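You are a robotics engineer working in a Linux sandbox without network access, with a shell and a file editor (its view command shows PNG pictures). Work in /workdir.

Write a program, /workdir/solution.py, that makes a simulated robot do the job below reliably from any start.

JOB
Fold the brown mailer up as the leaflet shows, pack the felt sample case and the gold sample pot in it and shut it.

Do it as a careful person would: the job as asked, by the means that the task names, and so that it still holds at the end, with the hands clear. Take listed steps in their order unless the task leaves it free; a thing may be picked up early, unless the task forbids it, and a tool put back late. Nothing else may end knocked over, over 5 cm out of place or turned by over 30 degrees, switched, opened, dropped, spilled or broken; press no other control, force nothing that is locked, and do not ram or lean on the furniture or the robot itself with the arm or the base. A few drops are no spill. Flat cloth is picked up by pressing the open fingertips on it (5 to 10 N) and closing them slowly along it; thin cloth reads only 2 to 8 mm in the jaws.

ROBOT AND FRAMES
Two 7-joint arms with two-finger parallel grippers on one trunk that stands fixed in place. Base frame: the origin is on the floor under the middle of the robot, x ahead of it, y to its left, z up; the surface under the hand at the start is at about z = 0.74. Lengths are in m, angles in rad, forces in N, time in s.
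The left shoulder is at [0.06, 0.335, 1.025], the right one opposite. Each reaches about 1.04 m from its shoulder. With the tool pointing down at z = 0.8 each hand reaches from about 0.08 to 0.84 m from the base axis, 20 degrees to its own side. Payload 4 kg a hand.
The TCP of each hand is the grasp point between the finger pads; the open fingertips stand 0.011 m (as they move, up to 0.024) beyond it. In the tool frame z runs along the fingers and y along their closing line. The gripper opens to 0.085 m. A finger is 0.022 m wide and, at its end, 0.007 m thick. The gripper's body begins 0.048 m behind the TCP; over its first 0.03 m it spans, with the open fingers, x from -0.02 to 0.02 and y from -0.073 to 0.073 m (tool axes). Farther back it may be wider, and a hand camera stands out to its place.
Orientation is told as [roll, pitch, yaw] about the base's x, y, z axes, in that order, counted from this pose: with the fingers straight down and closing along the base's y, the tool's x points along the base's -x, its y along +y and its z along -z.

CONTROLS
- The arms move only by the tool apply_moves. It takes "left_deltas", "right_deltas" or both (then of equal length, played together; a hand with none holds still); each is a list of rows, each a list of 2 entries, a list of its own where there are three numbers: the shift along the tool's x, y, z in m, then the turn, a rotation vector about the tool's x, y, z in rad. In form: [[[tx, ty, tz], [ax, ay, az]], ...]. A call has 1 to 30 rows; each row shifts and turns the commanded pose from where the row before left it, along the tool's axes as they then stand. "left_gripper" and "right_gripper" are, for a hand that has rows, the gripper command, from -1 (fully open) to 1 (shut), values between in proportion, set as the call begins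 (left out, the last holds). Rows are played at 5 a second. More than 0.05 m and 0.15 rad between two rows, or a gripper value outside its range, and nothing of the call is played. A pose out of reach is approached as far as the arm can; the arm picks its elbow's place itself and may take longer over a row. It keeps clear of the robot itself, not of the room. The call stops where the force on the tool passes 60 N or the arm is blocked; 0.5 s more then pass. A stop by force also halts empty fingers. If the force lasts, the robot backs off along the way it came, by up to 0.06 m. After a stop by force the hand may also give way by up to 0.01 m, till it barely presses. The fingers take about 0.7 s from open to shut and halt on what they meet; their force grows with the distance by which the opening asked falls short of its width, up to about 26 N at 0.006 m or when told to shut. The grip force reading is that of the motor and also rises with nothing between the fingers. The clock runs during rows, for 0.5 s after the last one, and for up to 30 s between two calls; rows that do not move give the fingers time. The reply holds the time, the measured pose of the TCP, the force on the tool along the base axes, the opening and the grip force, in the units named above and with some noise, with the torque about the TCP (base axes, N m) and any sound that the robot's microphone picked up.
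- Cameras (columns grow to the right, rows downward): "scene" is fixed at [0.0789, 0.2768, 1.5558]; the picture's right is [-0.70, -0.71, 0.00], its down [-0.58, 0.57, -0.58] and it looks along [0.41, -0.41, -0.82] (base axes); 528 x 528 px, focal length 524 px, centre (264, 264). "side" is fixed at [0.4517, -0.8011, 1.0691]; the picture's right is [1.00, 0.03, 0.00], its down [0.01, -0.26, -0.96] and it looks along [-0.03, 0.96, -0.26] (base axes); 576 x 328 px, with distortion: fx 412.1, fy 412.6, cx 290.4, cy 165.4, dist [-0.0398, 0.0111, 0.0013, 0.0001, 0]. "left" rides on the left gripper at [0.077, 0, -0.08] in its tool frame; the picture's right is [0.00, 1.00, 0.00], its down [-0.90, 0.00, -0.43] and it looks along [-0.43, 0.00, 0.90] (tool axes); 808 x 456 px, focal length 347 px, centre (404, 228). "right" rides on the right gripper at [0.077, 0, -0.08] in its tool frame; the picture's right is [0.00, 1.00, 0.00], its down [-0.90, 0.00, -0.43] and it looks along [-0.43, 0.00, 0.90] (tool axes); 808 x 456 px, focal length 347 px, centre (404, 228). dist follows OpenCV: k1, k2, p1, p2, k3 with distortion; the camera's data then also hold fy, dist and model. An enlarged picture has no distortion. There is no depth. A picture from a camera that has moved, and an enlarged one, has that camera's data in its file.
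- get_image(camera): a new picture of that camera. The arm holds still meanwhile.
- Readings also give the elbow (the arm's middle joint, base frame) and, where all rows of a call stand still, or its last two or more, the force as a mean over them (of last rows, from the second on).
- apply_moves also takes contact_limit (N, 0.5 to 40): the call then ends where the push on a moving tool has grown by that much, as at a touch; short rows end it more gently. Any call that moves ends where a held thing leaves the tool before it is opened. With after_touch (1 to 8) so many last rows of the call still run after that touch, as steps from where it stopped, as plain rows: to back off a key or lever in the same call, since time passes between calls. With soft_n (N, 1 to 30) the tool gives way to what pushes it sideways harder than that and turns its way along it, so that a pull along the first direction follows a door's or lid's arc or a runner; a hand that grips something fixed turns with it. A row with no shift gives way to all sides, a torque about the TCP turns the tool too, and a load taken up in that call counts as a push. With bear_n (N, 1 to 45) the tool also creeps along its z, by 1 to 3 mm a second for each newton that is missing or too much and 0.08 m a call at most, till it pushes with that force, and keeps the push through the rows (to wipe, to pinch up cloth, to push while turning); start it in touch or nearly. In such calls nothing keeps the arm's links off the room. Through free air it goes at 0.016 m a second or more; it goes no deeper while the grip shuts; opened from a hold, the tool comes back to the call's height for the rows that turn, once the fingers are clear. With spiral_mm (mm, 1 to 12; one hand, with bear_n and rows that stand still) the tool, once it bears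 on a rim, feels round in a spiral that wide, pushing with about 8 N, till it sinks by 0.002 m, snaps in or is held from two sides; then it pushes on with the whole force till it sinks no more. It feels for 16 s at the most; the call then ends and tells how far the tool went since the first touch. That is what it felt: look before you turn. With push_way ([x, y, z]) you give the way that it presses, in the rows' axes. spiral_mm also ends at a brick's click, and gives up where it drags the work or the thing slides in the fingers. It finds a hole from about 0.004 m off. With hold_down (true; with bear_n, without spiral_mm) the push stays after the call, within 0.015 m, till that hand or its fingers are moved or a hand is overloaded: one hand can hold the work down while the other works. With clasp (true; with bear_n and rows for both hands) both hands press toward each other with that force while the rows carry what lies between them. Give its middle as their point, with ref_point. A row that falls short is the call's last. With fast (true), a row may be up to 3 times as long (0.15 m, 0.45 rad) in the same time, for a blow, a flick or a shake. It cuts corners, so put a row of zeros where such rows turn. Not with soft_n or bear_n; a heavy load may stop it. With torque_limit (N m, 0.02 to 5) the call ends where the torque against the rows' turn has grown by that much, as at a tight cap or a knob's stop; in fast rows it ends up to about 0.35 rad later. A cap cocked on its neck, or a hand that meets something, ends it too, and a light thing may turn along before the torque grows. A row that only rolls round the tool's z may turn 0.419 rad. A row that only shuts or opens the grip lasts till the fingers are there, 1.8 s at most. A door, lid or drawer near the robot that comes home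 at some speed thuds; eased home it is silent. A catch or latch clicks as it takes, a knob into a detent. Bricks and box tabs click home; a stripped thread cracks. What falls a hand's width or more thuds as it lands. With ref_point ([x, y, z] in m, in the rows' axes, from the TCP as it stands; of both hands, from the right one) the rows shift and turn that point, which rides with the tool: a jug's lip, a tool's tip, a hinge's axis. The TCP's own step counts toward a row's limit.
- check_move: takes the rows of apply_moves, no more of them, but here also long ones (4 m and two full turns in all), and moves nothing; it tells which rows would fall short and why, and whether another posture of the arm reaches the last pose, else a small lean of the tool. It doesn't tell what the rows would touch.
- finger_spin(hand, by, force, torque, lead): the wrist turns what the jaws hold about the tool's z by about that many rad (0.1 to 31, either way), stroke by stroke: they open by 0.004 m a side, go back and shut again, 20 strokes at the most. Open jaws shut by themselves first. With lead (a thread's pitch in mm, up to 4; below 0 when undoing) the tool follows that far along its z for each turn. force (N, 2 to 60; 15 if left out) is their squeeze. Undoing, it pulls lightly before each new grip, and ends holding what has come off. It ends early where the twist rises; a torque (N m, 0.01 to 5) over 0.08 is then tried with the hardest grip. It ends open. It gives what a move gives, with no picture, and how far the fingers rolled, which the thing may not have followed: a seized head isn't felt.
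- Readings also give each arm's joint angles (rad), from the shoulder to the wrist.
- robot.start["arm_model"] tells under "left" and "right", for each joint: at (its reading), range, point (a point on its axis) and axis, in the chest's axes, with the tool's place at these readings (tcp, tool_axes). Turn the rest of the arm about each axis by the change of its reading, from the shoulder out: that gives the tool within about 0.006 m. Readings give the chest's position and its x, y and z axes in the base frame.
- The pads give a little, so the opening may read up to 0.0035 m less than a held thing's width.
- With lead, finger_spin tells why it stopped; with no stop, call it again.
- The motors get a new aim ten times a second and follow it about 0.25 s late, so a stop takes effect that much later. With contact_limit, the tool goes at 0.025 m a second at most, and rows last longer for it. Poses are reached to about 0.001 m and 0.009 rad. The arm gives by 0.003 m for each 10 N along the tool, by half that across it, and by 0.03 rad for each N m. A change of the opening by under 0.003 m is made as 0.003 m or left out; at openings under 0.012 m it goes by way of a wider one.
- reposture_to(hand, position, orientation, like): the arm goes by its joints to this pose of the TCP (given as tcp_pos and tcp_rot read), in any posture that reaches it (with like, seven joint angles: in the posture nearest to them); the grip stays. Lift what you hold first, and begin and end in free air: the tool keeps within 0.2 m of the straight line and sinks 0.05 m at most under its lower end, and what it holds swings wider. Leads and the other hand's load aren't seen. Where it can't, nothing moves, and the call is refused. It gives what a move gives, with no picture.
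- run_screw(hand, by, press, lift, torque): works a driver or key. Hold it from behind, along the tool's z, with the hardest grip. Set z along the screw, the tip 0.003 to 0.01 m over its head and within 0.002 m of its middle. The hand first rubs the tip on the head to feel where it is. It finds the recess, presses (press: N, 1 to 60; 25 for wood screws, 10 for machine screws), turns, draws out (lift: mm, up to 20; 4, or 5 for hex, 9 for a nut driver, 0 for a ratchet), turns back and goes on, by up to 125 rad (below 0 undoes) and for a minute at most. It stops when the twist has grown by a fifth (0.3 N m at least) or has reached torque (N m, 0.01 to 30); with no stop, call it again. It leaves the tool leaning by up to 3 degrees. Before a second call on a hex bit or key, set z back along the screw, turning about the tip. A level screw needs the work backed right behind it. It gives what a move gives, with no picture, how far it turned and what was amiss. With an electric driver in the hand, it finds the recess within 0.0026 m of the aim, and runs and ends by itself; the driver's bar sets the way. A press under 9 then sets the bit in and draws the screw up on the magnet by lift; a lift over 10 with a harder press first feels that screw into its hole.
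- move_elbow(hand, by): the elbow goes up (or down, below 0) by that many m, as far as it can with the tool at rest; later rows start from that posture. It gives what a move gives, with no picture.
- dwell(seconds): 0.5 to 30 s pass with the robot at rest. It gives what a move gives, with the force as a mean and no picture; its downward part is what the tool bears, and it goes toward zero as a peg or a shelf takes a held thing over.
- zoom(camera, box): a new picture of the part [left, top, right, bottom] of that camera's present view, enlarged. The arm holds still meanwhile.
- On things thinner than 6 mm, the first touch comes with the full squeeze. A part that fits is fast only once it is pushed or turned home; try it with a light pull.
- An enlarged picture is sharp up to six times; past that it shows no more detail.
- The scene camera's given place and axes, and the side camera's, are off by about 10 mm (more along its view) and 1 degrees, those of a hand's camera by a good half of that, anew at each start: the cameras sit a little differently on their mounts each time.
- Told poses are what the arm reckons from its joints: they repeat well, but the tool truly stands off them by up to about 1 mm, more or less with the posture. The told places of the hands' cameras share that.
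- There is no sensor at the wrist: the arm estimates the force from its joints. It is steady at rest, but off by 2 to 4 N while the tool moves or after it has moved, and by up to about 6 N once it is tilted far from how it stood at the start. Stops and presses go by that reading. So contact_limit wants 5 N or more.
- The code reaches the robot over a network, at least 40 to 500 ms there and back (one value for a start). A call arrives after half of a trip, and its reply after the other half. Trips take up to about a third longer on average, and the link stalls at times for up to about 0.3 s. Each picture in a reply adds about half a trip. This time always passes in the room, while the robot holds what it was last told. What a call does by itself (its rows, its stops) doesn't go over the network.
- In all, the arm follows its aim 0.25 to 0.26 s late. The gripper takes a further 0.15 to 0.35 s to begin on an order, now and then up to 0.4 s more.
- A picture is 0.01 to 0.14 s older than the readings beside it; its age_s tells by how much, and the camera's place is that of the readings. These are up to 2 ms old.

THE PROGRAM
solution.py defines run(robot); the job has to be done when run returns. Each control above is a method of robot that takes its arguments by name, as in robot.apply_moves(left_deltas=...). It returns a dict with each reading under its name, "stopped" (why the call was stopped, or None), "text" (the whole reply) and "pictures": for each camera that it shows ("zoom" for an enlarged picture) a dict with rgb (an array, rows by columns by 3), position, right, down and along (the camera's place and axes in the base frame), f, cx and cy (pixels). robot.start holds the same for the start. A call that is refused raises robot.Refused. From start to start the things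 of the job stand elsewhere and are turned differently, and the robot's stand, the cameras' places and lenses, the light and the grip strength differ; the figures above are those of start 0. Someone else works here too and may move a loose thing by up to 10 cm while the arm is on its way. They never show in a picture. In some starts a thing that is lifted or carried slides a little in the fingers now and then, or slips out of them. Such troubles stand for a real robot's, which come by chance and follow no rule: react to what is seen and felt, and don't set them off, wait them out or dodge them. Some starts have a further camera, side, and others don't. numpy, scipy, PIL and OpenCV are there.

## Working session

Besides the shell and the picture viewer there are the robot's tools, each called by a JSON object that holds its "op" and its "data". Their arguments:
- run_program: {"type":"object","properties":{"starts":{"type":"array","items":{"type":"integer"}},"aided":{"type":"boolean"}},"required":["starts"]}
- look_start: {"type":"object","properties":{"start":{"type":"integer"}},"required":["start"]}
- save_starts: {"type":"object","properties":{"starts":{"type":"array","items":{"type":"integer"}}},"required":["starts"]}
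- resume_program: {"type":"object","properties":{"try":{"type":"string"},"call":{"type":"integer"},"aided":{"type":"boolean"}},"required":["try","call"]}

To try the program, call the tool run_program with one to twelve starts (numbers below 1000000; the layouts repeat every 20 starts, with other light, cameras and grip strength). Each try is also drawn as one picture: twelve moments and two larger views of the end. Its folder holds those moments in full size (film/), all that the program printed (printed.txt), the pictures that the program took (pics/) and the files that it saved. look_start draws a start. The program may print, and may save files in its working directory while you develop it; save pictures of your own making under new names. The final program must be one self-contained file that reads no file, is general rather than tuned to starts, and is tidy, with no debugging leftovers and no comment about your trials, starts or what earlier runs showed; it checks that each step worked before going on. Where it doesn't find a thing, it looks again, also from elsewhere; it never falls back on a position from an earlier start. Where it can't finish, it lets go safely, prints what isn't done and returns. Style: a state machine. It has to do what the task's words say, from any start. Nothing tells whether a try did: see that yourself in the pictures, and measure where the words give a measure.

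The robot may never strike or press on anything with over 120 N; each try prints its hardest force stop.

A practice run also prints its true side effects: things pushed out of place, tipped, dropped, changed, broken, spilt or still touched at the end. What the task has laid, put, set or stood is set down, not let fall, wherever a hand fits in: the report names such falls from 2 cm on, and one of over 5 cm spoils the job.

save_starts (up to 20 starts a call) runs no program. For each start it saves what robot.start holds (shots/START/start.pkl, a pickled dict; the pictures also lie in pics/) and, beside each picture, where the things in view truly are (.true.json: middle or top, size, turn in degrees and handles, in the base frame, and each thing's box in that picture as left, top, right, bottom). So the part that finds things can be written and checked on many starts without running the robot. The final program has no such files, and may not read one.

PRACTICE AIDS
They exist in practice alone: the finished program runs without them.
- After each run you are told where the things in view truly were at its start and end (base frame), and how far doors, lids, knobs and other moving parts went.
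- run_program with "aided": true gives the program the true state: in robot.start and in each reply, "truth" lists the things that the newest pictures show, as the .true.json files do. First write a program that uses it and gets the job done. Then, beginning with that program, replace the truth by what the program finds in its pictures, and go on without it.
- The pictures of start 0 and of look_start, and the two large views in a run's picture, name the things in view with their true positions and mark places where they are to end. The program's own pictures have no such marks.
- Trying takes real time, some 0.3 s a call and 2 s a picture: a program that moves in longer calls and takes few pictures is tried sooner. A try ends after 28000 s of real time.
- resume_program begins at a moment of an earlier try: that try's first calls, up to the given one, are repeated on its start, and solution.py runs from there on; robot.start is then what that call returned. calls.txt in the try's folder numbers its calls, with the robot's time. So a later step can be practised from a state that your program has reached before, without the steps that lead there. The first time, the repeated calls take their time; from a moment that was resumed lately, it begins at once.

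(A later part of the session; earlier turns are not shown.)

```bash
cd /workdir && cat dev/job.py
```

```text
# ---------------------------------------------------------------- the job

class Item:
    """A thing to pack: how to find it, its width in the fingers, and its place and the hand's spin in the tray."""

    def __init__(self, name, find, width, radius, spot, spin):
        self.name, self.find, self.width, self.radius, self.spot, self.spin = name, find, width, radius, spot, spin
        self.round = radius == width / 2
        self.pose, self.hand = None, None


GRIP_Z = 5                       # of the fingertips over a thing's underside
WAYPOINT = 228, -45              # beside the tray, where a hand can roll freely
LOOKOUTS = (((150, -20, 265), FRONT, (10, -5)), ((165, 20, 265), BACK, (15, -12)), ((180, 30, 265), OUTWARD, (0, 0)),
            ((260, 150, 265), BACK, (0, 0)), ((280, -40, 265), BACK, (-5, -15)))
HAND_BALLS = [(82, 0, 112, 20), (60, 30, 165, 25), (60, -30, 165, 25), (-44, 0, 115, 18), (0, 0, 140, 40),
              (0, 62, 60, 16), (0, -62, 60, 16), (0, 58, 95, 16), (0, -58, 95, 16)]
FINISHED_SIDE = {"outer": 90, "top": 88, "inner": 92, "front ear": 90, "back ear": 90}


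class Job:
    """The state machine. Each state looks first, does what is left of its step and checks the result."""

    def __init__(self, robot):
        self.robot, self.arms = robot, Arms(robot)
        self.folder, (self.left, self.right) = Folder(self.arms), self.arms.hands
        self.cameras = {hand: Camera() for hand in self.arms.hands}
        self.case = Item("felt sample case", find_case, 42, 36, (27, 0), -110)
        self.pot = Item("gold sample pot", find_pot, 44, 22, (37, 0), -142)
        self.angles, self.latched, self.carrying = {}, set(), None
        self.chart = self.first = self.second = None
        left, right = self.arms.hands
        self.states = {  # state: (what it does, the state to go on from after trouble)
            "find the things": (self.survey, None),
            "make room": (self.make_room, None),
            "square the blank": (lambda: self.shift(self.first), None),
            "loosen the front wall": (self.loosen_front, "square the blank"),
            "raise the back wall": (self.raise_back, None),
            "move the blank to the work place": (lambda: self.shift(self.second), None),
            "raise the front wall": (self.raise_front, None),
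            "fold the right ears in": (lambda: self.fold_ears(right), "raise the front wall"),
            "roll the right wall in": (lambda: self.fold_side(right), "raise the front wall"),
            "fold the left ears in": (lambda: self.fold_ears(left), None),
            "roll the left wall in": (lambda: self.fold_side(left), "fold the left ears in"),
            "pack the felt sample case": (lambda: self.pack(self.case), None),
            "pack the gold sample pot": (lambda: self.pack(self.pot), "pack the felt sample case"),
            "fold the wings in": (self.fold_wings, None),
            "bend the tuck flap": (self.bend_tuck, None),
            "shut the lid": (self.shut, "fold the wings in")}

    def run(self):
        names, troubles = list(self.states), {}
        state = names[0]
        while state is not None:
            action, fallback = self.states[state]
            try:
                action()
                state = (names + [None])[names.index(state) + 1]
            except (Trouble, self.robot.Refused) as trouble:
                print(f"Trouble at '{state}': {trouble}")
                troubles[state] = troubles.get(state, 0) + 1
                self.retreat()
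                if troubles[state] > 3:
                    print("Not done:", ", ".join(names[names.index(state):]) + ".")
                    return
                state = fallback or state
        print("Done: the mailer is folded, packed and shut.")

    def both(self, value):
        return dict.fromkeys(self.arms.hands, value)

    # -- looking

    def look(self, *hands):
        return [View(self.robot.get_image(camera=hand.name)["pictures"][hand.name], self.cameras[hand])
                for hand in hands or self.arms.hands]

    def look_from(self, frame, lookout):
        self.arms.travel({hand: hand.place(frame, *lookout, width=OPEN) for hand in self.arms.hands}, self.both(OPEN))
        return self.look()

    def track(self, views, unsure):
        """Fits the mailer to these pictures; tells whether the fit is sound."""
        last, fits = self.folder.frame.pose, []
        for pose in last, search(views, self.angles, last, (120, 120, 36)):
            angles = gauge(views, pose, self.angles, unsure)
            loose = {name: 1.5 if name.split()[0] in self.latched and "wing" not in name else 5 for name in angles if angles[name]}
            fits.append(Fit(views, pose, angles, loose))
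            if fits[0].sound and fits[0].bare < 0.01:
                break
        fit = max(fits, key=lambda fit: cover(views, fit.pose, fit.angles))
        if fit.sound:
            self.folder.frame, self.angles = table_frame(fit.pose), fit.angles
        return fit.sound

    def locate(self, *unsure):
        """Finds the mailer and the angles of these creases, from elsewhere if need be."""
        if self.track(self.look(), unsure):
            return
        if self.folder.holder or self.folder.clamper or self.carrying:
            raise Trouble("the mailer is not as expected")
        self.rise()
        frame, views = square_frame(*self.folder.frame.pose[:2]), []
        for lookout in LOOKOUTS[1:]:
            views += self.look_from(frame, lookout)
            if self.track(views, unsure) or self.track(views, [name for name in PANELS if self.angles.get(name) or name in unsure]):
                return
        raise Trouble("the mailer is not in sight")

    def spot(self, item, views):
        """Takes a thing's pose from the nearest picture that shows it; tells whether one did."""
        finds = [(np.linalg.norm(view.position - [*pose[:2], TABLE]), view, pose) for view in views if (pose := item.find(view)) is not None]
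        if finds:
            _, view, item.pose = min(finds, key=lambda find: find[0])
            if self.in_tray(item) and (pose := item.find(view, CARD)) is not None:
                item.pose = pose
        return bool(finds)

    def seek(self, item):
        self.rise()
        frame = square_frame(*self.folder.frame.pose[:2])
        if not any(self.spot(item, self.look_from(frame, LOOKOUTS[k])) for k in (4, 3, 1, 2, 0)):
            raise Trouble(f"the {item.name} is not in sight")

    def in_tray(self, item):
        return bool(self.latched) and (abs(self.folder.frame.local([*item.pose[:2], TABLE])[:2]) < (HALF_X, HALF_Y)).all()

    # -- getting ready and getting out

    def ready(self, stations, *unsure):
        """Parks the hands, finds the mailer and, if it has strayed, brings it back to the work place."""
        self.folder.park(stations)
        self.locate(*unsure)
        if self.angles.get("back", 0) > 70 and self.strayed(self.second, 35, 10) and not self.folder.holder:
            self.shift(self.second)
        self.folder.park(stations)

    def strayed(self, goal, distance, angle):
        miss = self.folder.frame.pose - goal.pose
        return np.hypot(*miss[:2]) > distance or abs(miss[2]) > angle

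    def expect(self, what, least):
        """Checks that these creases stand at these angles at least."""
        self.locate(*least)
        if any(self.angles[name] < angle for name, angle in least.items()):
            raise Trouble(f"{what} did not stay")

    def rise(self):
        """Takes both hands straight up, over the lid's height, and out to their sides."""
        frame = square_frame(*self.folder.frame.pose[:2])
        self.arms.travel({hand: hand.shifted(z=max(0, 255 - hand.tip_in(frame)[2])) for hand in self.arms.hands})
        for hand in self.arms.hands:
            self.folder.unflip(hand)
            spin = np.clip(hand.spin_in(frame), OUTWARD, FRONT)
            self.arms.travel({hand: hand.place(frame, (150 if spin > -135 else 200, -50, 255), spin)})

    def retreat(self):
        """Sets down what is carried, lets go of the mailer and takes the hands clear."""
        self.folder.holder = self.folder.clamper = None
        for step in self.set_down, *(lambda hand=hand: self.let_go(hand) for hand in self.arms.hands), self.rise:
            try:
                step()
            except (Trouble, self.robot.Refused) as trouble:
                print("Trouble in letting go:", trouble)

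    def let_go(self, hand):
        hand.aim = hand.pose.copy()
        if hand.opening > 1.3 and hand.width < 30:
            self.arms.move({hand: [hand.aim] * 2}, {hand: 30})
        if hand.tip_in(self.folder.frame)[2] < 230:
            self.arms.travel({hand: hand.drawn_back(50)}, step=20)

    def set_down(self):
        """Lowers a carried thing till it touches, and lets go of it."""
        if self.carrying:
            item, self.carrying = self.carrying, None
            hand = item.hand
            self.arms.move({hand: hand.shifted(z=GRIP_Z - 6 - hand.tip_in(self.folder.frame)[2])}, step=3, contact_limit=6)
            self.arms.move({hand: [hand.aim] * 3}, {hand: item.width + 8})
            self.arms.travel({hand: hand.shifted(z=25)}, step=15)

    # -- the blank

    def survey(self):
        frame = square_frame(430, np.clip((self.left.pose[1] + self.right.pose[1]) / 2, -50, 40))
        self.folder.frame, views = frame, self.look()
        self.arms.raise_elbow()
        for count, lookout in enumerate(LOOKOUTS):
            views += self.look_from(frame, lookout)
            if count == 1:
                self.arms.reposture(self.left)
            if count >= 2:
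                for camera in self.cameras.values():
                    camera.learn_card([view for view in views if view.camera is camera])
                for view in views:
                    view.forget()
                fit = Fit(views, search(views[-6:], {}, (450, 20, -90), (160, 240, 180)), {}, {}, list(self.cameras.values()))
                if fit.sound and all([self.spot(item, views) for item in (self.case, self.pot)]):
                    self.folder.frame = table_frame(fit.pose)
                    self.chart = Chart(views, fit.pose, [self.case.pose, self.pot.pose])
                    self.first, self.second = self.chart.places()
                    return
        raise Trouble("the mailer, the case and the pot are not all in sight")

    def make_room(self):
        """Sets aside what lies where the blank will go."""
        swept = self.chart.swept(self.folder.frame.pose, self.first, self.second)
        for item, other in (self.pot, self.case), (self.case, self.pot):
            if swept[self.chart.index(item.pose[:2])] < item.radius + 10:
                hand = self.pick(item, self.second)
                goal = self.chart.parking(swept, item.pose, item.radius, other.pose, hand)
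                self.arms.travel({hand: hand.shifted(*(goal - item.pose[:2]))}, step=20)
                self.check_grip(item)
                self.set_down()
                self.arms.travel({hand: hand.shifted(z=90)}, {hand: 76})
                item.pose[:2] = goal
                self.spot(item, self.look(hand))
                self.rise()

    def shift(self, goal):
        """Brings the mailer to this place."""
        for _ in range(7):
            if self.latched:
                self.folder.park(self.both(AT_BACK))
            elif self.right.tip_in(self.folder.frame)[2] > 200 or self.angles.get("back", 0) > 20:
                self.folder.park(self.both(BESIDE), square_frame(*self.folder.frame.pose[:2]))
            self.locate()
            if not self.strayed(goal, 15, 4):
                return
            if self.latched:
                self.folder.carry(self.right, goal)
            elif self.angles.get("back", 0) > 20:
                self.folder.slide(goal, [((-180, -15), (180, -15))])
            else:
                self.folder.slide(goal, [((-120, 10), (120, 10)), ((0, -85), (0, 155))])
        raise Trouble("the mailer does not get to its place")

    def hold_flat(self):
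        if not self.folder.holder:
            self.ready(self.both(BESIDE))
            if self.strayed(self.first, 25, 8):
                self.shift(self.first)
                self.ready(self.both(BESIDE))
        self.folder.hold(self.left, (5, 80), OUTWARD, (20, 0), OPEN, 42)
        self.locate()

    def loosen_front(self):
        for push in PUSHES[:2]:
            self.hold_flat()
            self.folder.loosen_front(self.right, push)
            self.angles["front"] = 20
            self.ready({self.right: BESIDE}, "front")
            if self.angles["front"] > 14:
                return
        self.first = square_frame(max(self.first.origin[0] - 22, 300), self.first.origin[1])
        raise Trouble("the front wall does not come off the table")

    def raise_back(self):
        if not self.folder.holder:
            self.ready(self.both(BESIDE), "back", "tuck")
        for push in PUSHES:
            if self.angles.get("back", 0) < 35:
                self.hold_flat()
                if self.folder.swing_lid(self.right, self.left, push):
                    self.angles.update(back=56, tuck=12, lid=1)
                self.locate("back", "tuck")
        if self.angles["back"] < 35:
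            raise Trouble("the lid does not come off the table")
        self.folder.hold_side(self.left)
        self.folder.back_wall(self.right, max(slabs(self.angles)[list(PANELS).index("tuck")][:, 1:], key=sum))
        self.angles.update({"back": 89, "tuck": 5, "left back ear": -37, "right back ear": -37})
        self.expect("the back wall", {"back": 76})

    def raise_front(self):
        self.ready({self.right: BESIDE, self.left: AT_FRONT}, "front")
        if self.angles["front"] < 76:
            self.folder.hold_base(self.left, (50, 21), (14, -17))
            self.locate()
            self.folder.front_wall(self.right)
            self.angles.update({"front": 91, "left front ear": -43, "right front ear": -43})
            self.folder.park({self.right: BESIDE})
            self.expect("the front wall", {"front": 76})

    def hold_for(self, hand, station, *unsure):
        """Has the other hand hold the base down, while this one waits beside the mailer."""
        holder = self.arms.other(hand)
        if self.folder.holder is not holder:
            self.ready({hand: station, holder: AT_FRONT}, *unsure)
        self.folder.hold_base(holder)
        self.ready({hand: station}, *unsure)

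    def fold_ears(self, hand):
        back, front = hand.name + " back ear", hand.name + " front ear"
        if self.angles.get(hand.name + " top", 0) > 25:
            return
        self.hold_for(hand, BESIDE, back, front)
        if self.angles[back] < 35:
            self.folder.back_ear(hand)
            self.angles[back] = 68
            self.folder.unflip(hand)
        if self.angles[front] < 35:
            self.folder.front_ear(hand)
            self.angles[front] = 74
        self.folder.park({hand: AT_BACK})
        self.expect("an ear", {back: 35, front: 35})

    def fold_side(self, hand):
        outer, top, inner = (f"{hand.name} {name}" for name in ("outer", "top", "inner"))
        self.hold_for(hand, AT_BACK, outer, top, inner)
        for push in PUSHES:
            if self.angles[top] < 25 and self.folder.raise_side(hand, push):
                self.angles.update({outer: 40, top: 37, inner: 11})
            elif self.angles[top] < 25:
                self.hold_for(hand, AT_BACK, inner)
        if self.angles[top] < 25:
            raise Trouble("the side wall does not come off the table")
        self.folder.roll_side(hand)
        rolled = hand.opening < 28
        clicked = self.folder.seat_tabs(hand, self.arms.other(hand))
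        if rolled:
            self.angles.update({f"{hand.name} {name}": angle for name, angle in FINISHED_SIDE.items()}, back=88, front=88)
        if not clicked:
            raise Trouble("the tabs did not click")
        self.latched.add(hand.name)

    # -- the things

    def over(self, item, spin, z, width=None):
        """The pose of the item's hand over it. The hand leans a little toward its camera."""
        lean = turn([0, 0, spin - FRONT])[:2, :2] @ [0, -6]
        return item.hand.place(square_frame(*item.pose[:2]), (0, 0, z), spin, lean, width=item.width)

    def grip_spin(self, item, opening, liked):
        """The hand's spin, of those that fit the thing, that keeps clearest of all around it."""
        other = self.pot if item is self.case else self.case
        solids = solids_at(self.folder.frame.pose, self.angles)
        around = np.array([a + t * (b - a) for solid in solids for a in solid[::2] for b in solid[1::2] for t in np.linspace(0, 1, 9)])
        around = np.vstack([around[around[:, 2] > TABLE + 6], [(*(other.pose[:2] + other.radius * np.array([cos(a), sin(a)])), TABLE + 12) for a in range(0, 360, 20)]])
        balls = np.array(HAND_BALLS + [(0, k * (opening / 2 + 5), z, 10) for k in (1, -1) for z in (5, 20, 35)])

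        def cost(spin):
            pose = self.over(item, spin, GRIP_Z)
            points = pose[:3] + (balls[:, :3] * [1, 1, -1] + [0, 0, 15]) @ tool_axes(pose).T
            gaps = np.linalg.norm(points[:, None] - around, axis=2).min(1) - balls[:, 3]
            rooms = self.chart.room_at(points) - balls[:, 3]
            return 0.05 * abs(spin - liked) + np.clip(8 - gaps, 0, None).sum() + 0.1 * np.clip(8 - rooms, 0, 40).sum()
        along = item.hand.side * item.pose[2] + 90
        return min(range(-390, -99, 15) if item.round else [s for s in along + 180 * np.arange(-4, 3) if -400 < s < -95], key=cost)

    def route(self, item, frame, spin, z):
        """From beside the tray to a thing, round the tray's walls and lid."""
        x, y = (frame.local([*item.pose[:2], TABLE]) * [item.hand.side, 1, 1])[:2]
        corners = [] if self.in_tray(item) or not self.latched else [WAYPOINT, (max(x, WAYPOINT[0]), y)]
        end = self.over(item, spin, z)
        return [np.r_[item.hand.place(frame, (*corner, 0), spin)[:2], end[2:]] for corner in corners] + [end]

    def pick(self, item, frame):
        """Looks at a thing from above till it lies where it was seen, grips it and lifts it a little."""
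        for _ in range(4):
            inside = self.in_tray(item)
            hand = item.hand = item.hand if inside and item.hand else self.left if item.pose[1] > frame.origin[1] else self.right
            floor, opening = (CARD, item.width + 14) if inside else (0, 76)
            spin, seen = self.grip_spin(item, opening, item.spin if inside else INWARD), item.pose.copy()
            path = self.route(item, frame, spin, 110)
            if np.linalg.norm((path[-1] - hand.aim)[:3]) < 110:
                path = path[-1:]
            self.arms.travel({hand: [np.r_[path[0][:2], max(hand.aim[2], path[0][2]), hand.aim[3:]]] + path}, {hand: 76})
            if not self.spot(item, self.look(hand)):
                self.seek(item)
                continue
            turned = 0 if item.round else abs((item.pose[2] - seen[2] + 90) % 180 - 90)
            if np.linalg.norm((item.pose - seen)[:2]) < 5 and turned < 4:
                break
        else:
            raise Trouble(f"the {item.name} does not lie still in sight")
        spin += 0 if item.round else hand.side * ((item.pose[2] - seen[2] + 90) % 180 - 90)
        self.arms.travel({hand: self.over(item, spin, 70 if inside else 36)}, {hand: opening})
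        if not self.arms.move({hand: self.over(item, spin, floor + GRIP_Z)}, step=5, contact_limit=8):
            raise Trouble(f"the fingers meet something beside the {item.name}")
        self.arms.move({hand: [hand.aim] * 4}, {hand: 0})
        self.carrying = item
        self.arms.move({hand: hand.shifted(z=9)}, step=5)
        self.check_grip(item)
        self.folder.note("picked")
        return hand

    def check_grip(self, item):
        if abs(item.hand.opening - item.width) > 4:
            self.carrying = item if item.hand.opening > 8 else None
            raise Trouble(f"the {item.name} is not in the fingers")

    def packed(self, item):
        """Tells whether a thing lies at its place in the tray, or near it."""
        if not self.in_tray(item) or item.hand is None:
            return False
        x, y, _ = self.folder.frame.local([*item.pose[:2], TABLE])
        return abs(x * item.hand.side - item.spot[0]) < 10 and abs(y - item.spot[1]) < 10

    def pack(self, item):
        self.ready(self.both(AT_BACK))
        self.spot(item, self.look())
        if self.packed(item):
            return
        hand = self.pick(item, self.folder.frame)
        lean = turn([0, 0, item.spin - FRONT])[:2, :2] @ [0, -6]

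        def pose(x, y, z):
            return self.folder.at(hand, (x, y, z), item.spin, lean, width=item.width)
        if not self.in_tray(item):
            spin = hand.spin_in(square_frame(0, 0))
            self.arms.travel({hand: self.route(item, self.folder.frame, spin, 26)[::-1] + [pose(*WAYPOINT, 26)]}, step=25)
            self.check_grip(item)
            self.locate()
            self.arms.travel({hand: [pose(205, -25, 35), pose(160, -15, 84), pose(*item.spot, 84)]}, step=30)
            self.check_grip(item)
        self.arms.move({hand: pose(*item.spot, CARD + GRIP_Z + 10)}, step=20)
        self.set_down()
        self.arms.travel({hand: pose(*item.spot, 85)}, step=20)
        self.arms.travel({hand: pose(*item.spot, 120)}, {hand: 76})
        item.pose[:2] = hand.pose[:2]
        if not (self.spot(item, self.look(hand)) and self.packed(item)):
            raise Trouble(f"the {item.name} does not lie at its place")

    # -- the lid

    def fold_wings(self):
        wings = {hand: hand.name + " wing" for hand in (self.right, self.left)}
        self.ready(self.both(ABOVE), "lid", *wings.values())
        for hand, wing in wings.items():
            if self.angles[wing] < 76:
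                self.ready(self.both(AT_BACK))
                self.folder.clamp(self.arms.other(hand))
                self.folder.fold_wing(hand)
                self.angles[wing] = 92
        self.folder.park(self.both(ABOVE))
        self.expect("a wing", dict.fromkeys(wings.values(), 76))

    def bend_tuck(self):
        self.ready(self.both(ABOVE), "lid", "tuck")
        if self.angles["tuck"] < 30:
            self.ready({self.left: AT_BACK})
            self.folder.clamp(self.left)
            tuck = slabs(self.angles)[list(PANELS).index("tuck")].mean(0)
            self.folder.fold_tuck(self.right, np.degrees(np.arctan2(tuck[1] - HALF_Y, tuck[2] - WALL)))
            self.angles.update(tuck=45, lid=-8)
            self.folder.park(self.both(ABOVE))
            self.expect("the tuck flap", {"tuck": 30})

    def shut(self):
        self.ready({self.left: AT_BACK, self.right: ABOVE})
        way_back = self.folder.back_stop(self.left)
        if not self.track(self.look(), ()):
            raise Trouble("the mailer is not as expected")
        self.folder.shut_lid(self.right)
        self.arms.travel({self.left: way_back})
        self.angles.update(lid=86, tuck=93, back=90)
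        self.ready(self.both(BESIDE), "lid")
        if self.angles["lid"] > 65:
            self.folder.press_lid(self.right)
            self.angles["lid"] = 89
            self.folder.park({self.right: BESIDE})
        self.expect("the lid", {"lid": 80})


def run(robot):
    Job(robot).run()
```

```bash
cd /workdir && cat dev/rj.py dev/lj.py dev/build.py dev/ed.py dev/k6.py; cat /tmp/lg /tmp/flt; ls runs | tail -30
```

```text
# ---- development helpers
import pickle, time
from PIL import Image
LOG=open('log.txt','w',buffering=1)
def log(*a): print(*a,file=LOG)
LONG={n:n+{'front':' wall','back':' wall','tuck':' flap','outer':' wall','inner':' wall'}.get(n.split()[-1],'') for n in PANELS if 'tab' not in n and n!='base'}
for _s in('left','right'): LONG[_s+' wing']=_s+' lid wing'; LONG[_s+' top']=_s+' wall top'
def short(n): w=n.split(); return n if len(w)==1 else w[0][0]+{'front':'fe','back':'be','outer':'out','inner':'in'}.get(w[1],w[1])
class Spy:
    def __init__(s,robot): s.r=robot; s.start=robot.start; s.Refused=robot.Refused; s.n=0; s.elb=0; s.q6=[9,9]; s.T={}; s.F=0
    def __getattr__(s,k):
        def call(**a):
            q=getattr(s.r,k)(**a); s.n+=1
            if 'left_elbow' in q:
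                s.elb=max(s.elb,q['left_elbow'][1]*1000); s.q6=[min(m,q[h+'_joint angles'][5]) for m,h in zip(s.q6,('left','right'))]; s.T={}
            s.T.update({t['name'].replace('brown mailer ',''):t for t in q.get('truth',[])})
            if k in('move_elbow','reposture_to'): log('  #',s.n,k[:6],a['hand'][0],'E',round(q['left_elbow'][1]*1000),np.round(q[a['hand']+'_joint angles'],1))
            if k not in('get_image','zoom'):
                for l in q['text'].split('\n'):
                    if l.strip() and not l.startswith(('time','left_','right_','chest','left joints','right joints')) and not any(x in l for x in('as much as was asked','stops so far','left the tool','hardest press')) and k!='move_elbow' and not('contact_limit' in a and 'passed its limit' not in l and l.startswith('stopped')): log('  #',s.n,l[:170])
            return q
        return call
def true_pose(T):
    b=T['brown mailer']; K={'front wall':(0,-56.5),'back wall':(0,56.5),'left outer wall':(-93.2,0),'right outer wall':(93.2,0)}
    for k,sg in(('left',-1),('right',1)):
        if abs(T.get(k+' outer wall',{}).get('now',9))<1: K[k+' wall top']=(sg*152.3,0); K[k+' inner wall']=(sg*159.1,0)
    def f(p):
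        F=Frame(p[0],p[1],0,p[2]); e=[F.world([*v,0])[:2]-np.array(T[k]['pivot'][:2])*1000 for k,v in K.items() if k in T]
        return np.concatenate(e+[p[:2]-np.array(b['centre'][:2])*1000,[p[2]-b['yaw']]])
    return least_squares(f,[b['centre'][0]*1000,b['centre'][1]*1000,b['yaw']]).x
def true_angles(T): return {n:T[l]['now'] for n,l in LONG.items() if l in T}
def run(robot):
    global Fit
    S=Spy(robot); J=Job(S); A=J.arms; F=J.folder; imgs=[]; tracks=[]; cams={}; H={None:None,'left':J.left,'right':J.right}; nm=lambda h:h and h.name
    def snap(tag):
        name='side' if 'side' in robot.start.get('pictures',{}) else 'scene'
        if name not in cams: cams[name]=S.get_image(camera=name)['pictures'][name]
        c=cams[name]; d=(F.frame.origin+[30,0,90])/1000-c['position']; z=d@c['along']; u=d@c['right']/z*c['f']+c['cx']; v=d@c['down']/z*c['f']+c['cy']; h=.17/z*c['f']; Hh,W=c['rgb'].shape[:2]
        im=S.zoom(camera=name,box=[max(0,int(u-h*1.25)),max(0,int(v-h)),min(W-1,int(u+h*1.25)),min(Hh-1,int(v+h))])['pictures']['zoom']['rgb']
        im=cv2.resize(im,(400,320),interpolation=cv2.INTER_AREA); im=np.clip(im*(130/np.median(im)),0,255).astype('uint8'); cv2.putText(im,tag,(4,16),0,0.55,(255,0,0),2); imgs.append(im)
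        f=imgs+[im*0]*(-len(imgs)%5); Image.fromarray(np.vstack([np.hstack(f[i:i+5]) for i in range(0,len(f),5)])).save('sheet.jpg',quality=88)
    def line(tag):
        T=S.T; b=T.get('brown mailer')
        log(f'{tag:10s} #{S.n} t{A.reply["time"]:.0f}',*([np.round(np.array(b['centre'][:2])*1000).astype(int),b['yaw'],b['tilt']] if b else []),' '.join(f'{short(k)}{a:.0f}' for k,a in (true_angles(T) or J.angles).items() if abs(a)>2),
            *[f'{h.name[0].upper()}{h.force.round().astype(int).tolist()}w{h.opening:.0f}'.replace(' ','') for h in A.hands],f'E{S.elb:.0f} q6',np.round(S.q6,1)); S.elb=0; S.q6=[9,9]
    def note(tag):
        if tag in NOTES: snap(tag)
        line('  '+tag)
    F.note=note; track=J.track; plain=Fit; fits=[]
    def Fit(*a): fits.append(plain(*a)); return fits[-1]
    def tr(views,unsure):
        before=(F.frame.pose,dict(J.angles)); fits.clear(); t0=time.process_time(); ok=track(views,unsure); T=S.T; f=fits[-1] if not ok else next(x for x in fits if x.angles is J.angles)
        tp=true_pose(T) if 'brown mailer' in T else None; ta=true_angles(T)
        tracks.append(dict(n=S.n,cams=[(nm(h),v.position,v.axes) for v in views for h in A.hands if J.cameras[h] is v.camera],before=before,unsure=unsure,true=(tp,ta),latched=set(J.latched),cal={h.name:vars(J.cameras[h]) for h in A.hands}))
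        pickle.dump(tracks,open('tracks.pkl','wb'))
        e=f.pose-tp if tp is not None else f.pose; off={k:(round(f.angles.get(k,0)),round(a)) for k,a in ta.items() if abs(f.angles.get(k,0)-a)>(8 if k in unsure else 20)}
        log(f'    see #{S.n}',ok,len(fits),e.round(1),f'n{f.points} e{f.error:.1f} b{f.bare:.3f} d{f.doubt.max():.1f} {time.process_time()-t0:.1f}s',*[f'{short(k)}{v}'.replace(' ','') for k,v in off.items()],*([f'{short(k)}{f.angles[k]:.0f}' for k in unsure] if tp is None else []))
        if HELP and tp is not None and(not ok or abs(e).max()>4 or any(k in unsure and abs(v[0]-v[1])>25 for k,v in off.items())):
            log('    HELPED'); F.frame=table_frame(tp); J.angles={**J.angles,**{k:a for k,a in ta.items() if abs(a)>2 or k in J.angles}}; return True
        return ok
    J.track=tr; spot=J.spot
    def sp(item,views):
        ok=spot(item,views); t=S.T.get(item.name)
        log('    spot',item.name[-4:],ok,*([item.pose.round(1)] if ok else []),*([np.array(t['centre'])*1000,t['yaw'],t.get('tilt')] if t else [])); return ok
    J.spot=sp; names=list(J.states)
    def dump(i):
        pickle.dump((S.n,i,[vars(h) for h in A.hands],[vars(J.cameras[h]) for h in A.hands],J.angles,J.latched,vars(J.chart) if J.chart else None,*[x and x.pose for x in(J.first,J.second,F.frame)],nm(F.holder),F.held,nm(F.clamper),[(t.pose,nm(t.hand)) for t in(J.case,J.pot)]),open(f'state{i}.pkl','wb'))
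    first=0
    if RESUME:
        import base64,zlib
        S.n,first,hs,cs,J.angles,J.latched,ch,a,b,c,ho,F.held,cl,its=pickle.loads(zlib.decompress(base64.b64decode(RESUME))); J.first,J.second,F.frame=map(table_frame,(a,b,c))
        J.chart=Chart.__new__(Chart); vars(J.chart).update(ch); F.holder,F.clamper=H[ho],H[cl]
        for h,v,c in zip(A.hands,hs,cs): vars(h).update(v); vars(J.cameras[h]).update(c)
        for t,(p,h) in zip((J.case,J.pot),its): t.pose,t.hand=p,H[h]
    seen=set()
    def wrap(i,act):
        def go():
            if i>LAST: raise StopIteration
            if i not in seen: dump(i)
            seen.add(i); act()
            if i in SNAPS: snap(f'{i} {names[i][-16:]}')
            line(f'{i} {names[i][-12:]}')
            if i==0: log('    plan',F.frame.pose.round(),J.first.pose,J.second.pose,[c.mount.round(1) for c in J.cameras.values()])
        return go
    J.states={k:(wrap(i,v[0]),v[1] if v[1] in names[first:] else None) for i,(k,v) in enumerate(J.states.items()) if i>=first}
    retreat=J.retreat
    def rt():
        import sys; log('TROUBLE',sys.exc_info()[1]); snap('TROUBLE'); line('trouble'); log('    q',np.round(A.reply['left_joint angles'],1),np.round(A.reply['right_joint angles'],1)); retreat()
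    J.retreat=rt
    try: J.run()
    except StopIteration: pass
"""local run of the job: lj.py layout [first state index] [last]"""
import sys,os,pickle,time,json,glob; sys.path.insert(0,'dev')
from lsim import *
for _f in('motion','fold','sight','job'): exec(compile(open(f'dev/{_f}.py').read(),f'dev/{_f}.py','exec'))
OVERSHOOT[:]=.05,.05,.1
def rep(r,tag):
    c,yaw,t=r.boxpose()
    print(f'{tag:10s} t{r.d.time:.0f}',(c[:2]*1000).round().astype(int),round(yaw),' '.join(f'{k}{a:.0f}' for k,a in r.angles().items() if abs(a)>2),'|',' '.join(f"{k.replace('right_','R').replace('left_','L')}={f:.0f}" for k,f in r.log.items() if f>0.2 and '_pad' not in k),*[f'!{k}={v:.0f}' for k,v in r.kin.items()],flush=True); r.log={}; r.kin={}
n=int(sys.argv[1]); a=int(sys.argv[2]) if len(sys.argv)>2 else 0; b=int(sys.argv[3]) if len(sys.argv)>3 else 99
tp=np.load('dev/true_poses.npy')[n]; r=Local((tp[0],tp[1],np.degrees(tp[2])))
T={t['name']:t for f in glob.glob(f'shots/{n}/pics/*.true.json') for t in json.load(open(f))['things']}
for k,t in(('case',T['felt sample case']),('pot',T['gold sample pot'])): r.d.joint(k).qpos[:]=[*t['centre'][:2],.7486,cos(t['yaw']/2),0,0,sin(t['yaw']/2)]
mujoco.mj_forward(r.m,r.d); r.views=[(40,30)]; r.kw=dict(scale=800,at=(0,20,90))
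J=Job(r); names=list(J.states); L,R=J.arms.hands
def dump(i):
    F=J.folder; nm=lambda h:h and h.name
    pickle.dump((r.state(),[vars(h) for h in(L,R)],[vars(J.cameras[h]) for h in(L,R)],J.angles,J.latched,J.chart,J.first,J.second,F.frame,nm(F.holder),F.held,nm(F.clamper),[(t.pose,nm(t.hand)) for t in(J.case,J.pot)]),open(f'/tmp/j{n}_{i}.pk','wb'))
if a:
    F=J.folder; st,hs,cs,J.angles,J.latched,J.chart,J.first,J.second,F.frame,ho,F.held,cl,its=pickle.load(open(f'/tmp/j{n}_{a}.pk','rb')); r.restore(st); J.arms.take(r.start); H={None:None,'left':L,'right':R}
    for h,v,c in zip((L,R),hs,cs): vars(h).update(v); vars(J.cameras[h]).update(c)
    F.holder,F.clamper=H[ho],H[cl]
    for t,(p,h) in zip((J.case,J.pot),its): t.pose,t.hand=p,H[h]
track=J.track; _F=Fit
def Fit(*a):
    f=_F(*a)
    if not f.sound: print('      unsound',f.pose.round(1),f.points,'err %.2f bare %.3f'%(f.error,f.bare),f.doubt.round(1))
    return f
def tr(views,unsure):
    ok=track(views,unsure); c,yaw,_=r.boxpose(); e=J.folder.frame.pose-[c[0]*1000,c[1]*1000,yaw]
    if not ok or abs(e).max()>1.5 or unsure: print('    see',ok,e.round(1),[round(J.angles.get(k,0)) for k in unsure])
    if not ok: Image.fromarray(np.vstack([v.rgb for v in views[-2:]])).save('m0.png')
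    return ok
_tv=J.arms.travel
def tv(*a,**k):
    o=_tv(*a,**k)
    if os.environ.get('K'): print('     L',L.tip_in(J.folder.frame).round(),round(L.spin_in(J.folder.frame)),'E',round(J.arms.elbow),np.round(J.arms.reply['left_joint angles'],1),{k:round(v) for k,v in r.kin.items()}); r.kin={}
    return o
J.arms.travel=tv
J.track=tr; J.folder.note=lambda t:rep(r,'  '+t) if os.environ.get('V') else None
seen=set()
def wrap(i,act):
    def go():
        if i>b: raise SystemExit
        if i not in seen and i>a: dump(i)
        seen.add(i); act(); rep(r,f'{i} '+names[i][-14:]); r.snap(str(i))
    return go
J.states={k:(wrap(i,v[0]),v[1] if v[1] in names[a:] else None) for i,(k,v) in enumerate(J.states.items()) if i>=a}
ret=J.retreat
def retreat(): rep(r,'TROUBLE'); r.snap('trouble'); ret(); os.environ.get('X') and sys.exit()
J.retreat=retreat
try: J.run()
finally:
    if r.frames: r.sheet(cols=5)
"""build.py [dev k=v ...] | final"""
import sys,re,base64,zlib
src=''.join(open(f'/workdir/dev/{f}.py').read() for f in('motion','fold','sight','job'))
if sys.argv[1]=='dev':
    o=dict(HELP='False',LAST='99',NOTES='()',SNAPS='(4,6,7,8,9,10,11,12,13,14,15)',RESUME='None'); o.update(a.split('=',1) for a in sys.argv[2:])
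    if o['RESUME']!='None':
        import pickle; b=open(o['RESUME'],'rb').read(); print('resume at call',pickle.loads(b)[0]); o['RESUME']=repr(base64.b64encode(zlib.compress(b)))
    src+=open('/workdir/dev/rj.py').read()+''.join(f'{k}={v}\n' for k,v in o.items())
else:
    src=re.sub(r'\n *self\.(folder\.)?note\(.*\)','',src).replace('    def note(self, tag):\n        pass\n\n','')
open('/workdir/solution.py','w').write(src); compile(src,'s','exec'); print(src.count('\n'),'lines')
def sub(fn,a,b):
    fn='/workdir/dev/'+fn+'.py'; s=open(fn).read(); assert s.count(a)==1,(fn,a,s.count(a)); open(fn,'w').write(s.replace(a,b))
def between(fn,a,b,new):
    fn='/workdir/dev/'+fn+'.py'; s=open(fn).read(); assert s.count(a)==1,(fn,a); i=s.index(a); j=s.index(b,i); open(fn,'w').write(s[:i]+new+s[j:])
import sys; sys.path.insert(0,'dev')
src=''.join(open(f'/workdir/dev/{f}.py').read() for f in('motion','fold','sight','job')); exec(src)
from ik import *
def solve(a,pose,like):
    R=tool_axes(pose); p=pose[:3]/1000
    def f(q):
        c,C,P,A=a.fk(q); return np.r_[(c-p)*100,30*Rotation.from_matrix(R@C.T).as_rotvec(),0.1*(q-like)]
    return least_squares(f,np.clip(like,a.rng[:,0]+.01,a.rng[:,1]-.01),bounds=a.rng.T).x
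ang={'back':90,'front':90}
for side in 'left','right':
  a=Arm(side); h=Hand(side)
  for x in 425,462:
    F=square_frame(x,-55); sol=solids_at(F.pose,ang); pts=np.array([p+t*(q-p) for s in sol for p in s for q in s for t in np.linspace(0,1,7)])
    for spin in BACK,FRONT:
      for at,lean in ((215,-60,170),(14,-12)),((215,-60,170),(8,-22)),((215,-60,255),(8,-22)),((215,-80,200),(0,-25)),((215,-80,255),(0,-25)):
        pose=h.place(F,at,spin,lean,width=0); q7=2.44+np.radians(spin+90)
        q0=solve(a,pose,np.array([0.3,0.3,-0.5,2.2,-2.6,-0.5,(q7+2*np.pi)%(2*np.pi)-np.pi]) if side=='left' else np.array([-0.3,0.4,-0.2,2.2,2.9,-0.4,(q7+2*np.pi)%(2*np.pi)-np.pi]))
        like=np.r_[ELBOW_IN[:6],q7] if side=='left' and spin==BACK else np.r_[q0[:4],0,0.5,q7]
        q1=solve(a,pose,like); dev=0; gap=999; low=0
        for t in np.linspace(0,1,21):
            c,C,P,A=a.fk(q0+t*(q1-q0)); c=c*1000; dev=max(dev,np.linalg.norm(c-pose[:3])); low=min(low,c[2]-pose[2])
            B=np.array(HAND_BALLS+[(0,0,0,15),(0,45,10,12),(0,-45,10,12)]); w=c+(B[:,:3]*[1,1,-1]+[0,0,15])@C.T; gap=min(gap,(np.linalg.norm(w[:,None]-pts,axis=2).min(1)-B[:,3]).min())
        print(side,x,spin,at,lean,q0.round(1),q1.round(1),f'dev{dev:.0f} low{low:.0f} gap{gap:.0f} E{a.fk(q0)[2][3,1]*1000:.0f}>{a.fk(q1)[2][3,1]*1000:.0f}'.replace('  ',' '))
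grep -v "^    see.*True [12] \[[ -]*[01]\.[0-9]* [ -]*[01]\.[0-9]* [ -]*0\.[0-9]* *\].*s$" | grep -v "out of reach, approached as far as the arm can: row 1$" | sed -E 's/ [lr](fe|be|out|top|in)(8[5-9]|9[0-4])//g; s/ (back|front)(8[6-9]|9[01])//g; s/; the commanded.*//; s/ \(the readings.*//; s/approached as far as the arm can: //; s/\(1 is at the shoulder\)//' | cut -c1-190
sed -E 's/ [lr](fe|be|out|top|in)(8[89]|9[012])//g' | cut -c1-300
030_start17
031_start14
031_start17
032_start14
032_start17
033_start14
034_start14
035_start14
036_start0
036_start1
036_start15
036_start16
036_start17
036_start19
036_start2
036_start3
036_start5
036_start7
037_start100
037_start103
037_start105
037_start115
037_start116
037_start117
038_start120
038_start123
038_start125
038_start135
038_start136
038_start137
```

```bash
cd /workdir && cat runs/038_start120/log.txt | bash /tmp/lg | tail -90
```

```text
  behind   #129 t207 [373 -57] -89.0 0 front24 back57 tuck4 L[-2,2,32]w52 R[-1,1,0]w0 E271 q6 [0.2 1.2]
  creased  #135 t216 [373 -57] -89.0 0 front24 back163 rbe-77 lbe-77 L[-3,2,33]w52 R[10,-6,35]w0 E271 q6 [0.2 0.8]
4 he back wall #140 t222 [373 -57] -89.0 0 back92 rbe-37 lbe-37 L[-3,2,32]w52 R[0,2,0]w0 E271 q6 [0.2 0.8]
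5 e work place #157 t247 [447 -56] -90.0 0 tuck4 rbe-37 lbe-37 L[1,1,3]w60 R[-1,1,-2]w60 E290 q6 [0.3 0.2]
  behind   #170 t270 [447 -57] -90.0 0 front24 rbe-37 lbe-37 L[-3,4,32]w0 R[0,-1,0]w0 E323 q6 [0.1 0. ]
  creased  #175 t280 [450 -57] -89.0 0 front162 rfe-79 rbe-37 lfe-79 lbe-37 L[-2,5,33]w0 R[-10,-2,27]w0 E194 q6 [0.1 0.1]
6 e front wall #180 t285 [450 -57] -89.0 0 rbe-37 lfe-41 lbe-37 L[-2,4,31]w0 R[-1,0,-1]w0 E194 q6 [0.1 0.3]
  ear      #190 t305 [450 -57] -88.0 0 back84 rfe-41 rbe132 lfe-41 lbe-37 L[-5,7,32]w0 R[1,0,-2]w0 E278 q6 [ 0.3 -0.4]
  ear      #193 t315 [450 -58] -88.0 0 front83 back84 rfe140 rbe69 lfe-41 lbe-37 L[-5,6,31]w0 R[2,-1,-2]w0 E263 q6 [ 0.6 -0.2]
    see #197 True 1 [-0.1  0.   0.2] n229 e1.0 b0.000 d0.1 0.6s rbe(47,69)
7 ight ears in #197 t318 [450 -58] -88.0 0 front82 back84 rfe71 rbe69 lfe-41 lbe-37 L[-4,6,31]w0 R[2,-1,-1]w0 E263 q6 [0.6 0.3]
  lifted   #202 t330 [450 -57] -89.0 0 front82 back84 rfe71 rbe69 rin62 lfe-41 lbe-37 L[-4,8,31]w0 R[-2,-12,18]w86 E263 q6 [0.6 0.4]
  pinched  #206 t336 [451 -58] -89.0 0 front82 back84 rfe71 rbe69 rout8 rtop13 rin68 lfe-41 lbe-37 L[-4,6,31]w0 R[2,1,-1]w3 E263 q6 [0.6 0.4]
  raised   #207 t339 [451 -61] -89.0 2 front84 back83 rtop-3 rin-12 lfe-40 lbe-34 lout3 L[-3,4,33]w0 R[3,-1,-12]w3 E263 q6 [0.6 0.3]
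  regrip   #211 t345 [451 -61] -89.0 0 front84 back82 rin-6 lfe-40 lbe-34 L[-2,3,31]w0 R[0,-4,2]w3 E262 q6 [0.6 0.3]
  bent     #212 t348 [451 -61] -89.0 0 front84 back82 rfe71 rbe69 rout19 rtop74 rin8 lfe-40 lbe-34 L[-2,4,31]w0 R[-2,-6,5]w3 E262 q6 [0.6 0.5]
  opened   #213 t351 [451 -61] -89.0 0 front84 back82 rfe71 rbe69 rout24 rtop52 rin16 lfe-40 lbe-34 L[-2,3,30]w0 R[-1,-1,1]w24 E262 q6 [0.6 0.5]
  pushed   #214 t353 [451 -61] -89.0 0 front81 back80 rfe83 rbe83 rout64 rtop40 rin10 lfe-40 lbe-34 L[-2,3,31]w0 R[-1,1,0]w24 E262 q6 [0.6 0.5]
  left     #215 t354 [451 -61] -89.0 0 front81 back80 rfe77 rbe76 rtop37 rin9 lfe-40 lbe-34 L[-2,3,31]w0 R[0,1,0]w24 E262 q6 [0.6 0.7]
  outside  #216 t356 [451 -61] -89.0 0 front81 back80 rfe77 rbe76 rtop37 rin9 lfe-40 lbe-34 L[-2,3,31]w0 R[0,1,-1]w48 E262 q6 [0.6 0.8]
  roll     #217 t358 [451 -61] -89.0 0 front81 back80 rfe77 rbe76 rout44 rtop37 rin9 lfe-40 lbe-34 L[-2,3,30]w0 R[0,1,-2]w48 E262 q6 [0.6 0.6]
  roll     #220 t363 [452 -61] -89.0 0 front81 back80 rtop56 rin20 lfe-40 lbe-34 L[-2,3,30]w0 R[0,0,-1]w48 E262 q6 [0.6 0.2]
  roll     #224 t369 [452 -61] -89.0 0 front82 back82 rtop72 rin63 lfe-40 lbe-34 L[-1,4,32]w0 R[-1,-4,4]w36 E262 q6 [ 0.6 -0.2]
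  shut     #228 t375 [452 -61] -89.0 0 front82 back82 rtop68 rin112 lfe-40 lbe-34 L[-2,4,32]w0 R[1,-5,-4]w9 E261 q6 [ 0.6 -0.2]
  press    #234 t384 [451 -61] -88.0 1 front82 back82 tuck4 rtop74 rin98 lbe-34 L[-1,3,20]w0 R[2,-1,-2]w15 E280 q6 [-0.6 -0.2]
  press    #237 t389 [453 -61] -89.0 3 front83 back83 tuck4 rtop79 rin100 lbe-34 L[-2,6,26]w0 R[2,-3,-3]w14 E213 q6 [-0.6 -0.2]
  # 238 heard: click, click
  press    #240 t393 [454 -62] -90.0 2 tuck4 rtop95 lbe-34 L[-2,5,27]w0 R[1,-2,-2]w15 E212 q6 [-0.6 -0.3]
8 ight wall in #250 t408 [452 -57] -88.0 0 tuck4 lbe-34 L[-1,0,2]w0 R[-1,1,0]w30 E295 q6 [-0.6 -0.3]
  # 254 repost l E 287 [ 0.8  0.2  0.3  2.3 -0.3  0.3 -0.3]
    see #265 True 1 [2.  1.4 0.1] n166 e1.0 b0.000 d0.2 0.7s
  ear      #267 t442 [452 -57] -88.0 0 lfe-40 lbe133 L[-1,2,4]w0 R[-6,-4,32]w0 E323 q6 [0.3 0.3]
  # 270 repost l E 308 [ 0.6  0.1  0.   2.4  0.2  0.3 -2.3]
  ear      #274 t465 [453 -56] -88.0 0 lfe142 lbe70 L[2,1,2]w0 R[-5,-3,31]w0 E346 q6 [-0.4  0.3]
    see #278 True 1 [2.1 0.2 0.2] n174 e0.9 b0.000 d0.1 0.7s
9 left ears in #278 t468 [453 -56] -88.0 0 lfe71 lbe70 L[0,0,3]w0 R[-5,-3,31]w0 E340 q6 [0.3 0.3]
    see #280 True 1 [2.1 0.1 0.2] n177 e0.9 b0.000 d0.2 1.2s
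  lifted   #284 t480 [454 -57] -88.0 0 lfe71 lbe70 lin62 L[-3,11,20]w86 R[-4,-4,30]w0 E313 q6 [0.5 0.3]
  pinched  #288 t486 [454 -57] -88.0 0 lfe71 lbe70 lout6 ltop12 lin71 L[1,-1,1]w3 R[-4,-3,30]w0 E355 q6 [0.4 0.3]
  raised   #289 t490 [454 -55] -88.0 1 ltop-3 lin-12 L[4,2,-10]w3 R[-4,-2,34]w0 E314 q6 [0.3 0.3]
  regrip   #293 t496 [454 -56] -88.0 0 lin-3 L[0,1,3]w3 R[-2,-1,32]w0 E308 q6 [0.3 0.3]
  bent     #294 t499 [454 -56] -88.0 0 lfe75 lbe74 lout20 ltop70 lin12 L[-1,2,6]w4 R[-2,-1,32]w0 E180 q6 [0.7 0.3]
  opened   #295 t501 [454 -55] -88.0 0 lfe75 lbe75 lout20 ltop52 lin21 L[-2,0,1]w24 R[-2,0,32]w0 E180 q6 [0.7 0.3]
  pushed   #296 t503 [454 -55] -88.0 0 lout62 ltop39 lin13 L[0,1,2]w24 R[-2,-1,32]w0 E219 q6 [0.7 0.3]
  left     #297 t505 [454 -55] -88.0 0 lfe82 ltop35 lin11 L[0,0,2]w24 R[-2,-1,32]w0 E244 q6 [0.8 0.3]
  outside  #298 t506 [454 -55] -88.0 0 lfe82 lbe82 ltop35 lin11 L[-1,0,3]w48 R[-2,-1,32]w0 E392 q6 [0.7 0.3]
  roll     #299 t508 [454 -55] -88.0 0 lfe82 lout41 ltop35 lin11 L[1,0,2]w48 R[-2,0,32]w0 E411 q6 [0.4 0.3]
  roll     #302 t513 [455 -55] -88.0 0 lout83 ltop53 lin24 L[2,0,3]w48 R[-1,0,30]w0 E408 q6 [0.  0.3]
  roll     #305 t517 [455 -55] -88.0 0 lin44 L[-1,1,5]w34 R[-1,0,31]w0 E343 q6 [-0.1  0.3]
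  shut     #309 t524 [455 -55] -88.0 0 ltop70 lin110 L[-2,2,8]w10 R[-2,-1,31]w0 E66 q6 [0.2 0.3]
  # 314 heard: click, click
  press    #315 t534 [454 -56] -88.0 3 tuck4 ltop95 L[-1,0,2]w14 R[-1,-1,21]w0 E64 q6 [ 0.2 -0.2]
10 left wall in #325 t548 [456 -57] -88.0 0 tuck4 L[1,0,2]w30 R[1,1,-2]w0 E210 q6 [ 0.2 -0.2]
    spot case True [480.  246.2 121.8] [480. 245. 748.] 122.0 0
    spot case True [480.  245.3 122. ] [480. 245. 748.] 122.0 0
  picked   #339 t569 [456 -57] -88.0 0 L[0,0,0]w42 R[2,1,-2]w0 E279 q6 [0.3 0.6]
    spot case True [455.4 -29.6  23.1] [455. -30. 751.] 23.0 0
11  sample case #352 t588 [456 -57] -88.0 0 tuck4 L[0,0,1]w76 R[1,1,-2]w0 E249 q6 [0.4 0.6]
  # 357 repost l E 287 [ 0.8  0.2  0.2  2.3 -0.3  0.3 -0.3]
    spot  pot False [ 605. -299.  748.] -177.0 0
    spot  pot True [ 606.4 -299.5    0. ] [ 605. -299.  748.] -177.0 0
  picked   #368 t614 [456 -57] -88.0 0 tuck4 L[-1,0,3]w76 R[1,2,-1]w44 E288 q6 [0.3 0.6]
    spot  pot True [460.8 -94.8   0. ] [458. -94. 752.] -136.0 0
12 d sample pot #380 t631 [456 -56] -88.0 0 tuck4 L[-1,0,2]w76 R[-2,2,1]w76 E288 q6 [0.3 0.4]
  behind   #394 t659 [458 -56] -88.0 0 L[-1,0,2]w10 R[1,1,-2]w0 E291 q6 [0.1 0.6]
  flat     #395 t663 [462 -55] -86.0 1 lid-14 rwing172 L[2,1,2]w10 R[-2,1,-3]w0 E57 q6 [0.1 0.8]
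  wing     #396 t666 [458 -56] -88.0 0 rwing91 L[-1,0,2]w10 R[1,1,-2]w0 E57 q6 [0.1 1.3]
  behind   #406 t684 [458 -56] -88.0 0 rwing91 L[2,0,1]w0 R[0,2,-1]w10 E285 q6 [ 0.1 -0.3]
  flat     #407 t688 [463 -57] -89.0 1 lid-14 rwing91 lwing172 L[-4,2,1]w0 R[5,2,0]w10 E225 q6 [ 0.2 -0.3]
  wing     #408 t691 [458 -56] -88.0 0 rwing91 lwing91 L[1,0,3]w0 R[1,1,0]w10 E353 q6 [ 0.7 -0.3]
    see #415 False 2 [1.5 0.5 0.3] n246 e0.9 b0.062 d0.2 1.5s rwing(29,91)
    HELPED
13 the wings in #416 t701 [459 -56] -88.0 0 rwing91 lwing91 L[0,0,2]w0 R[0,1,-1]w30 E353 q6 [ 0.7 -0.3]
    see #418 False 2 [1.5 0.7 0.2] n234 e0.9 b0.086 d0.2 1.7s
    HELPED
  tuck     #428 t728 [461 -56] -87.0 0 back85 lid-24 tuck94 rwing91 lwing91 L[3,-1,3]w10 R[1,4,3]w3 E306 q6 [ 0.1 -1.1]
    see #437 False 2 [1.6 1.1 0.2] n268 e1.0 b0.167 d0.2 1.3s
    HELPED
14 he tuck flap #438 t741 [460 -56] -87.0 0 lid-7 tuck44 rwing91 lwing91 L[0,-1,2]w30 R[0,1,-1]w40 E272 q6 [0.1 0. ]
  # 446 move_e l E 287 [ 0.1  1.  -0.   1.5 -1.   1.   0.5]
    see #449 False 2 [ 2.1  1.4 -1. ] n195 e1.0 b0.040 d0.3 1.2s
    HELPED
  closing  #451 t768 [465 -55] -88.0 0 lid52 tuck91 rwing91 lwing91 L[5,0,2]w0 R[-4,2,4]w63 E365 q6 [0.3 1. ]
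  bent     #454 t770 [466 -55] -88.0 0 lid51 tuck103 rwing91 lwing91 L[6,1,2]w0 R[-3,1,3]w62 E283 q6 [1. 1.]
  closing  #455 t773 [467 -55] -87.0 0 lid61 tuck104 rwing91 lwing91 L[7,0,3]w0 R[-3,-2,12]w64 E283 q6 [1.  0.6]
  pressed  #457 t776 [461 -54] -87.0 0 lid85 tuck51 rwing91 lwing91 L[4,0,3]w0 R[3,2,6]w86 E282 q6 [1.  0.5]
    see #464 False 2 [1.  0.4 0.2] n228 e0.8 b0.126 d0.2 1.8s
    HELPED
  home     #466 t794 [458 -50] -86.0 0 lid86 tuck44 rwing91 lwing91 L[0,1,0]w0 R[0,1,2]w0 E282 q6 [1.  0.5]
15 shut the lid #471 t798 [458 -50] -86.0 0 rwing91 lwing91 L[1,0,1]w0 R[1,1,-1]w0 E206 q6 [1. 1.]
```

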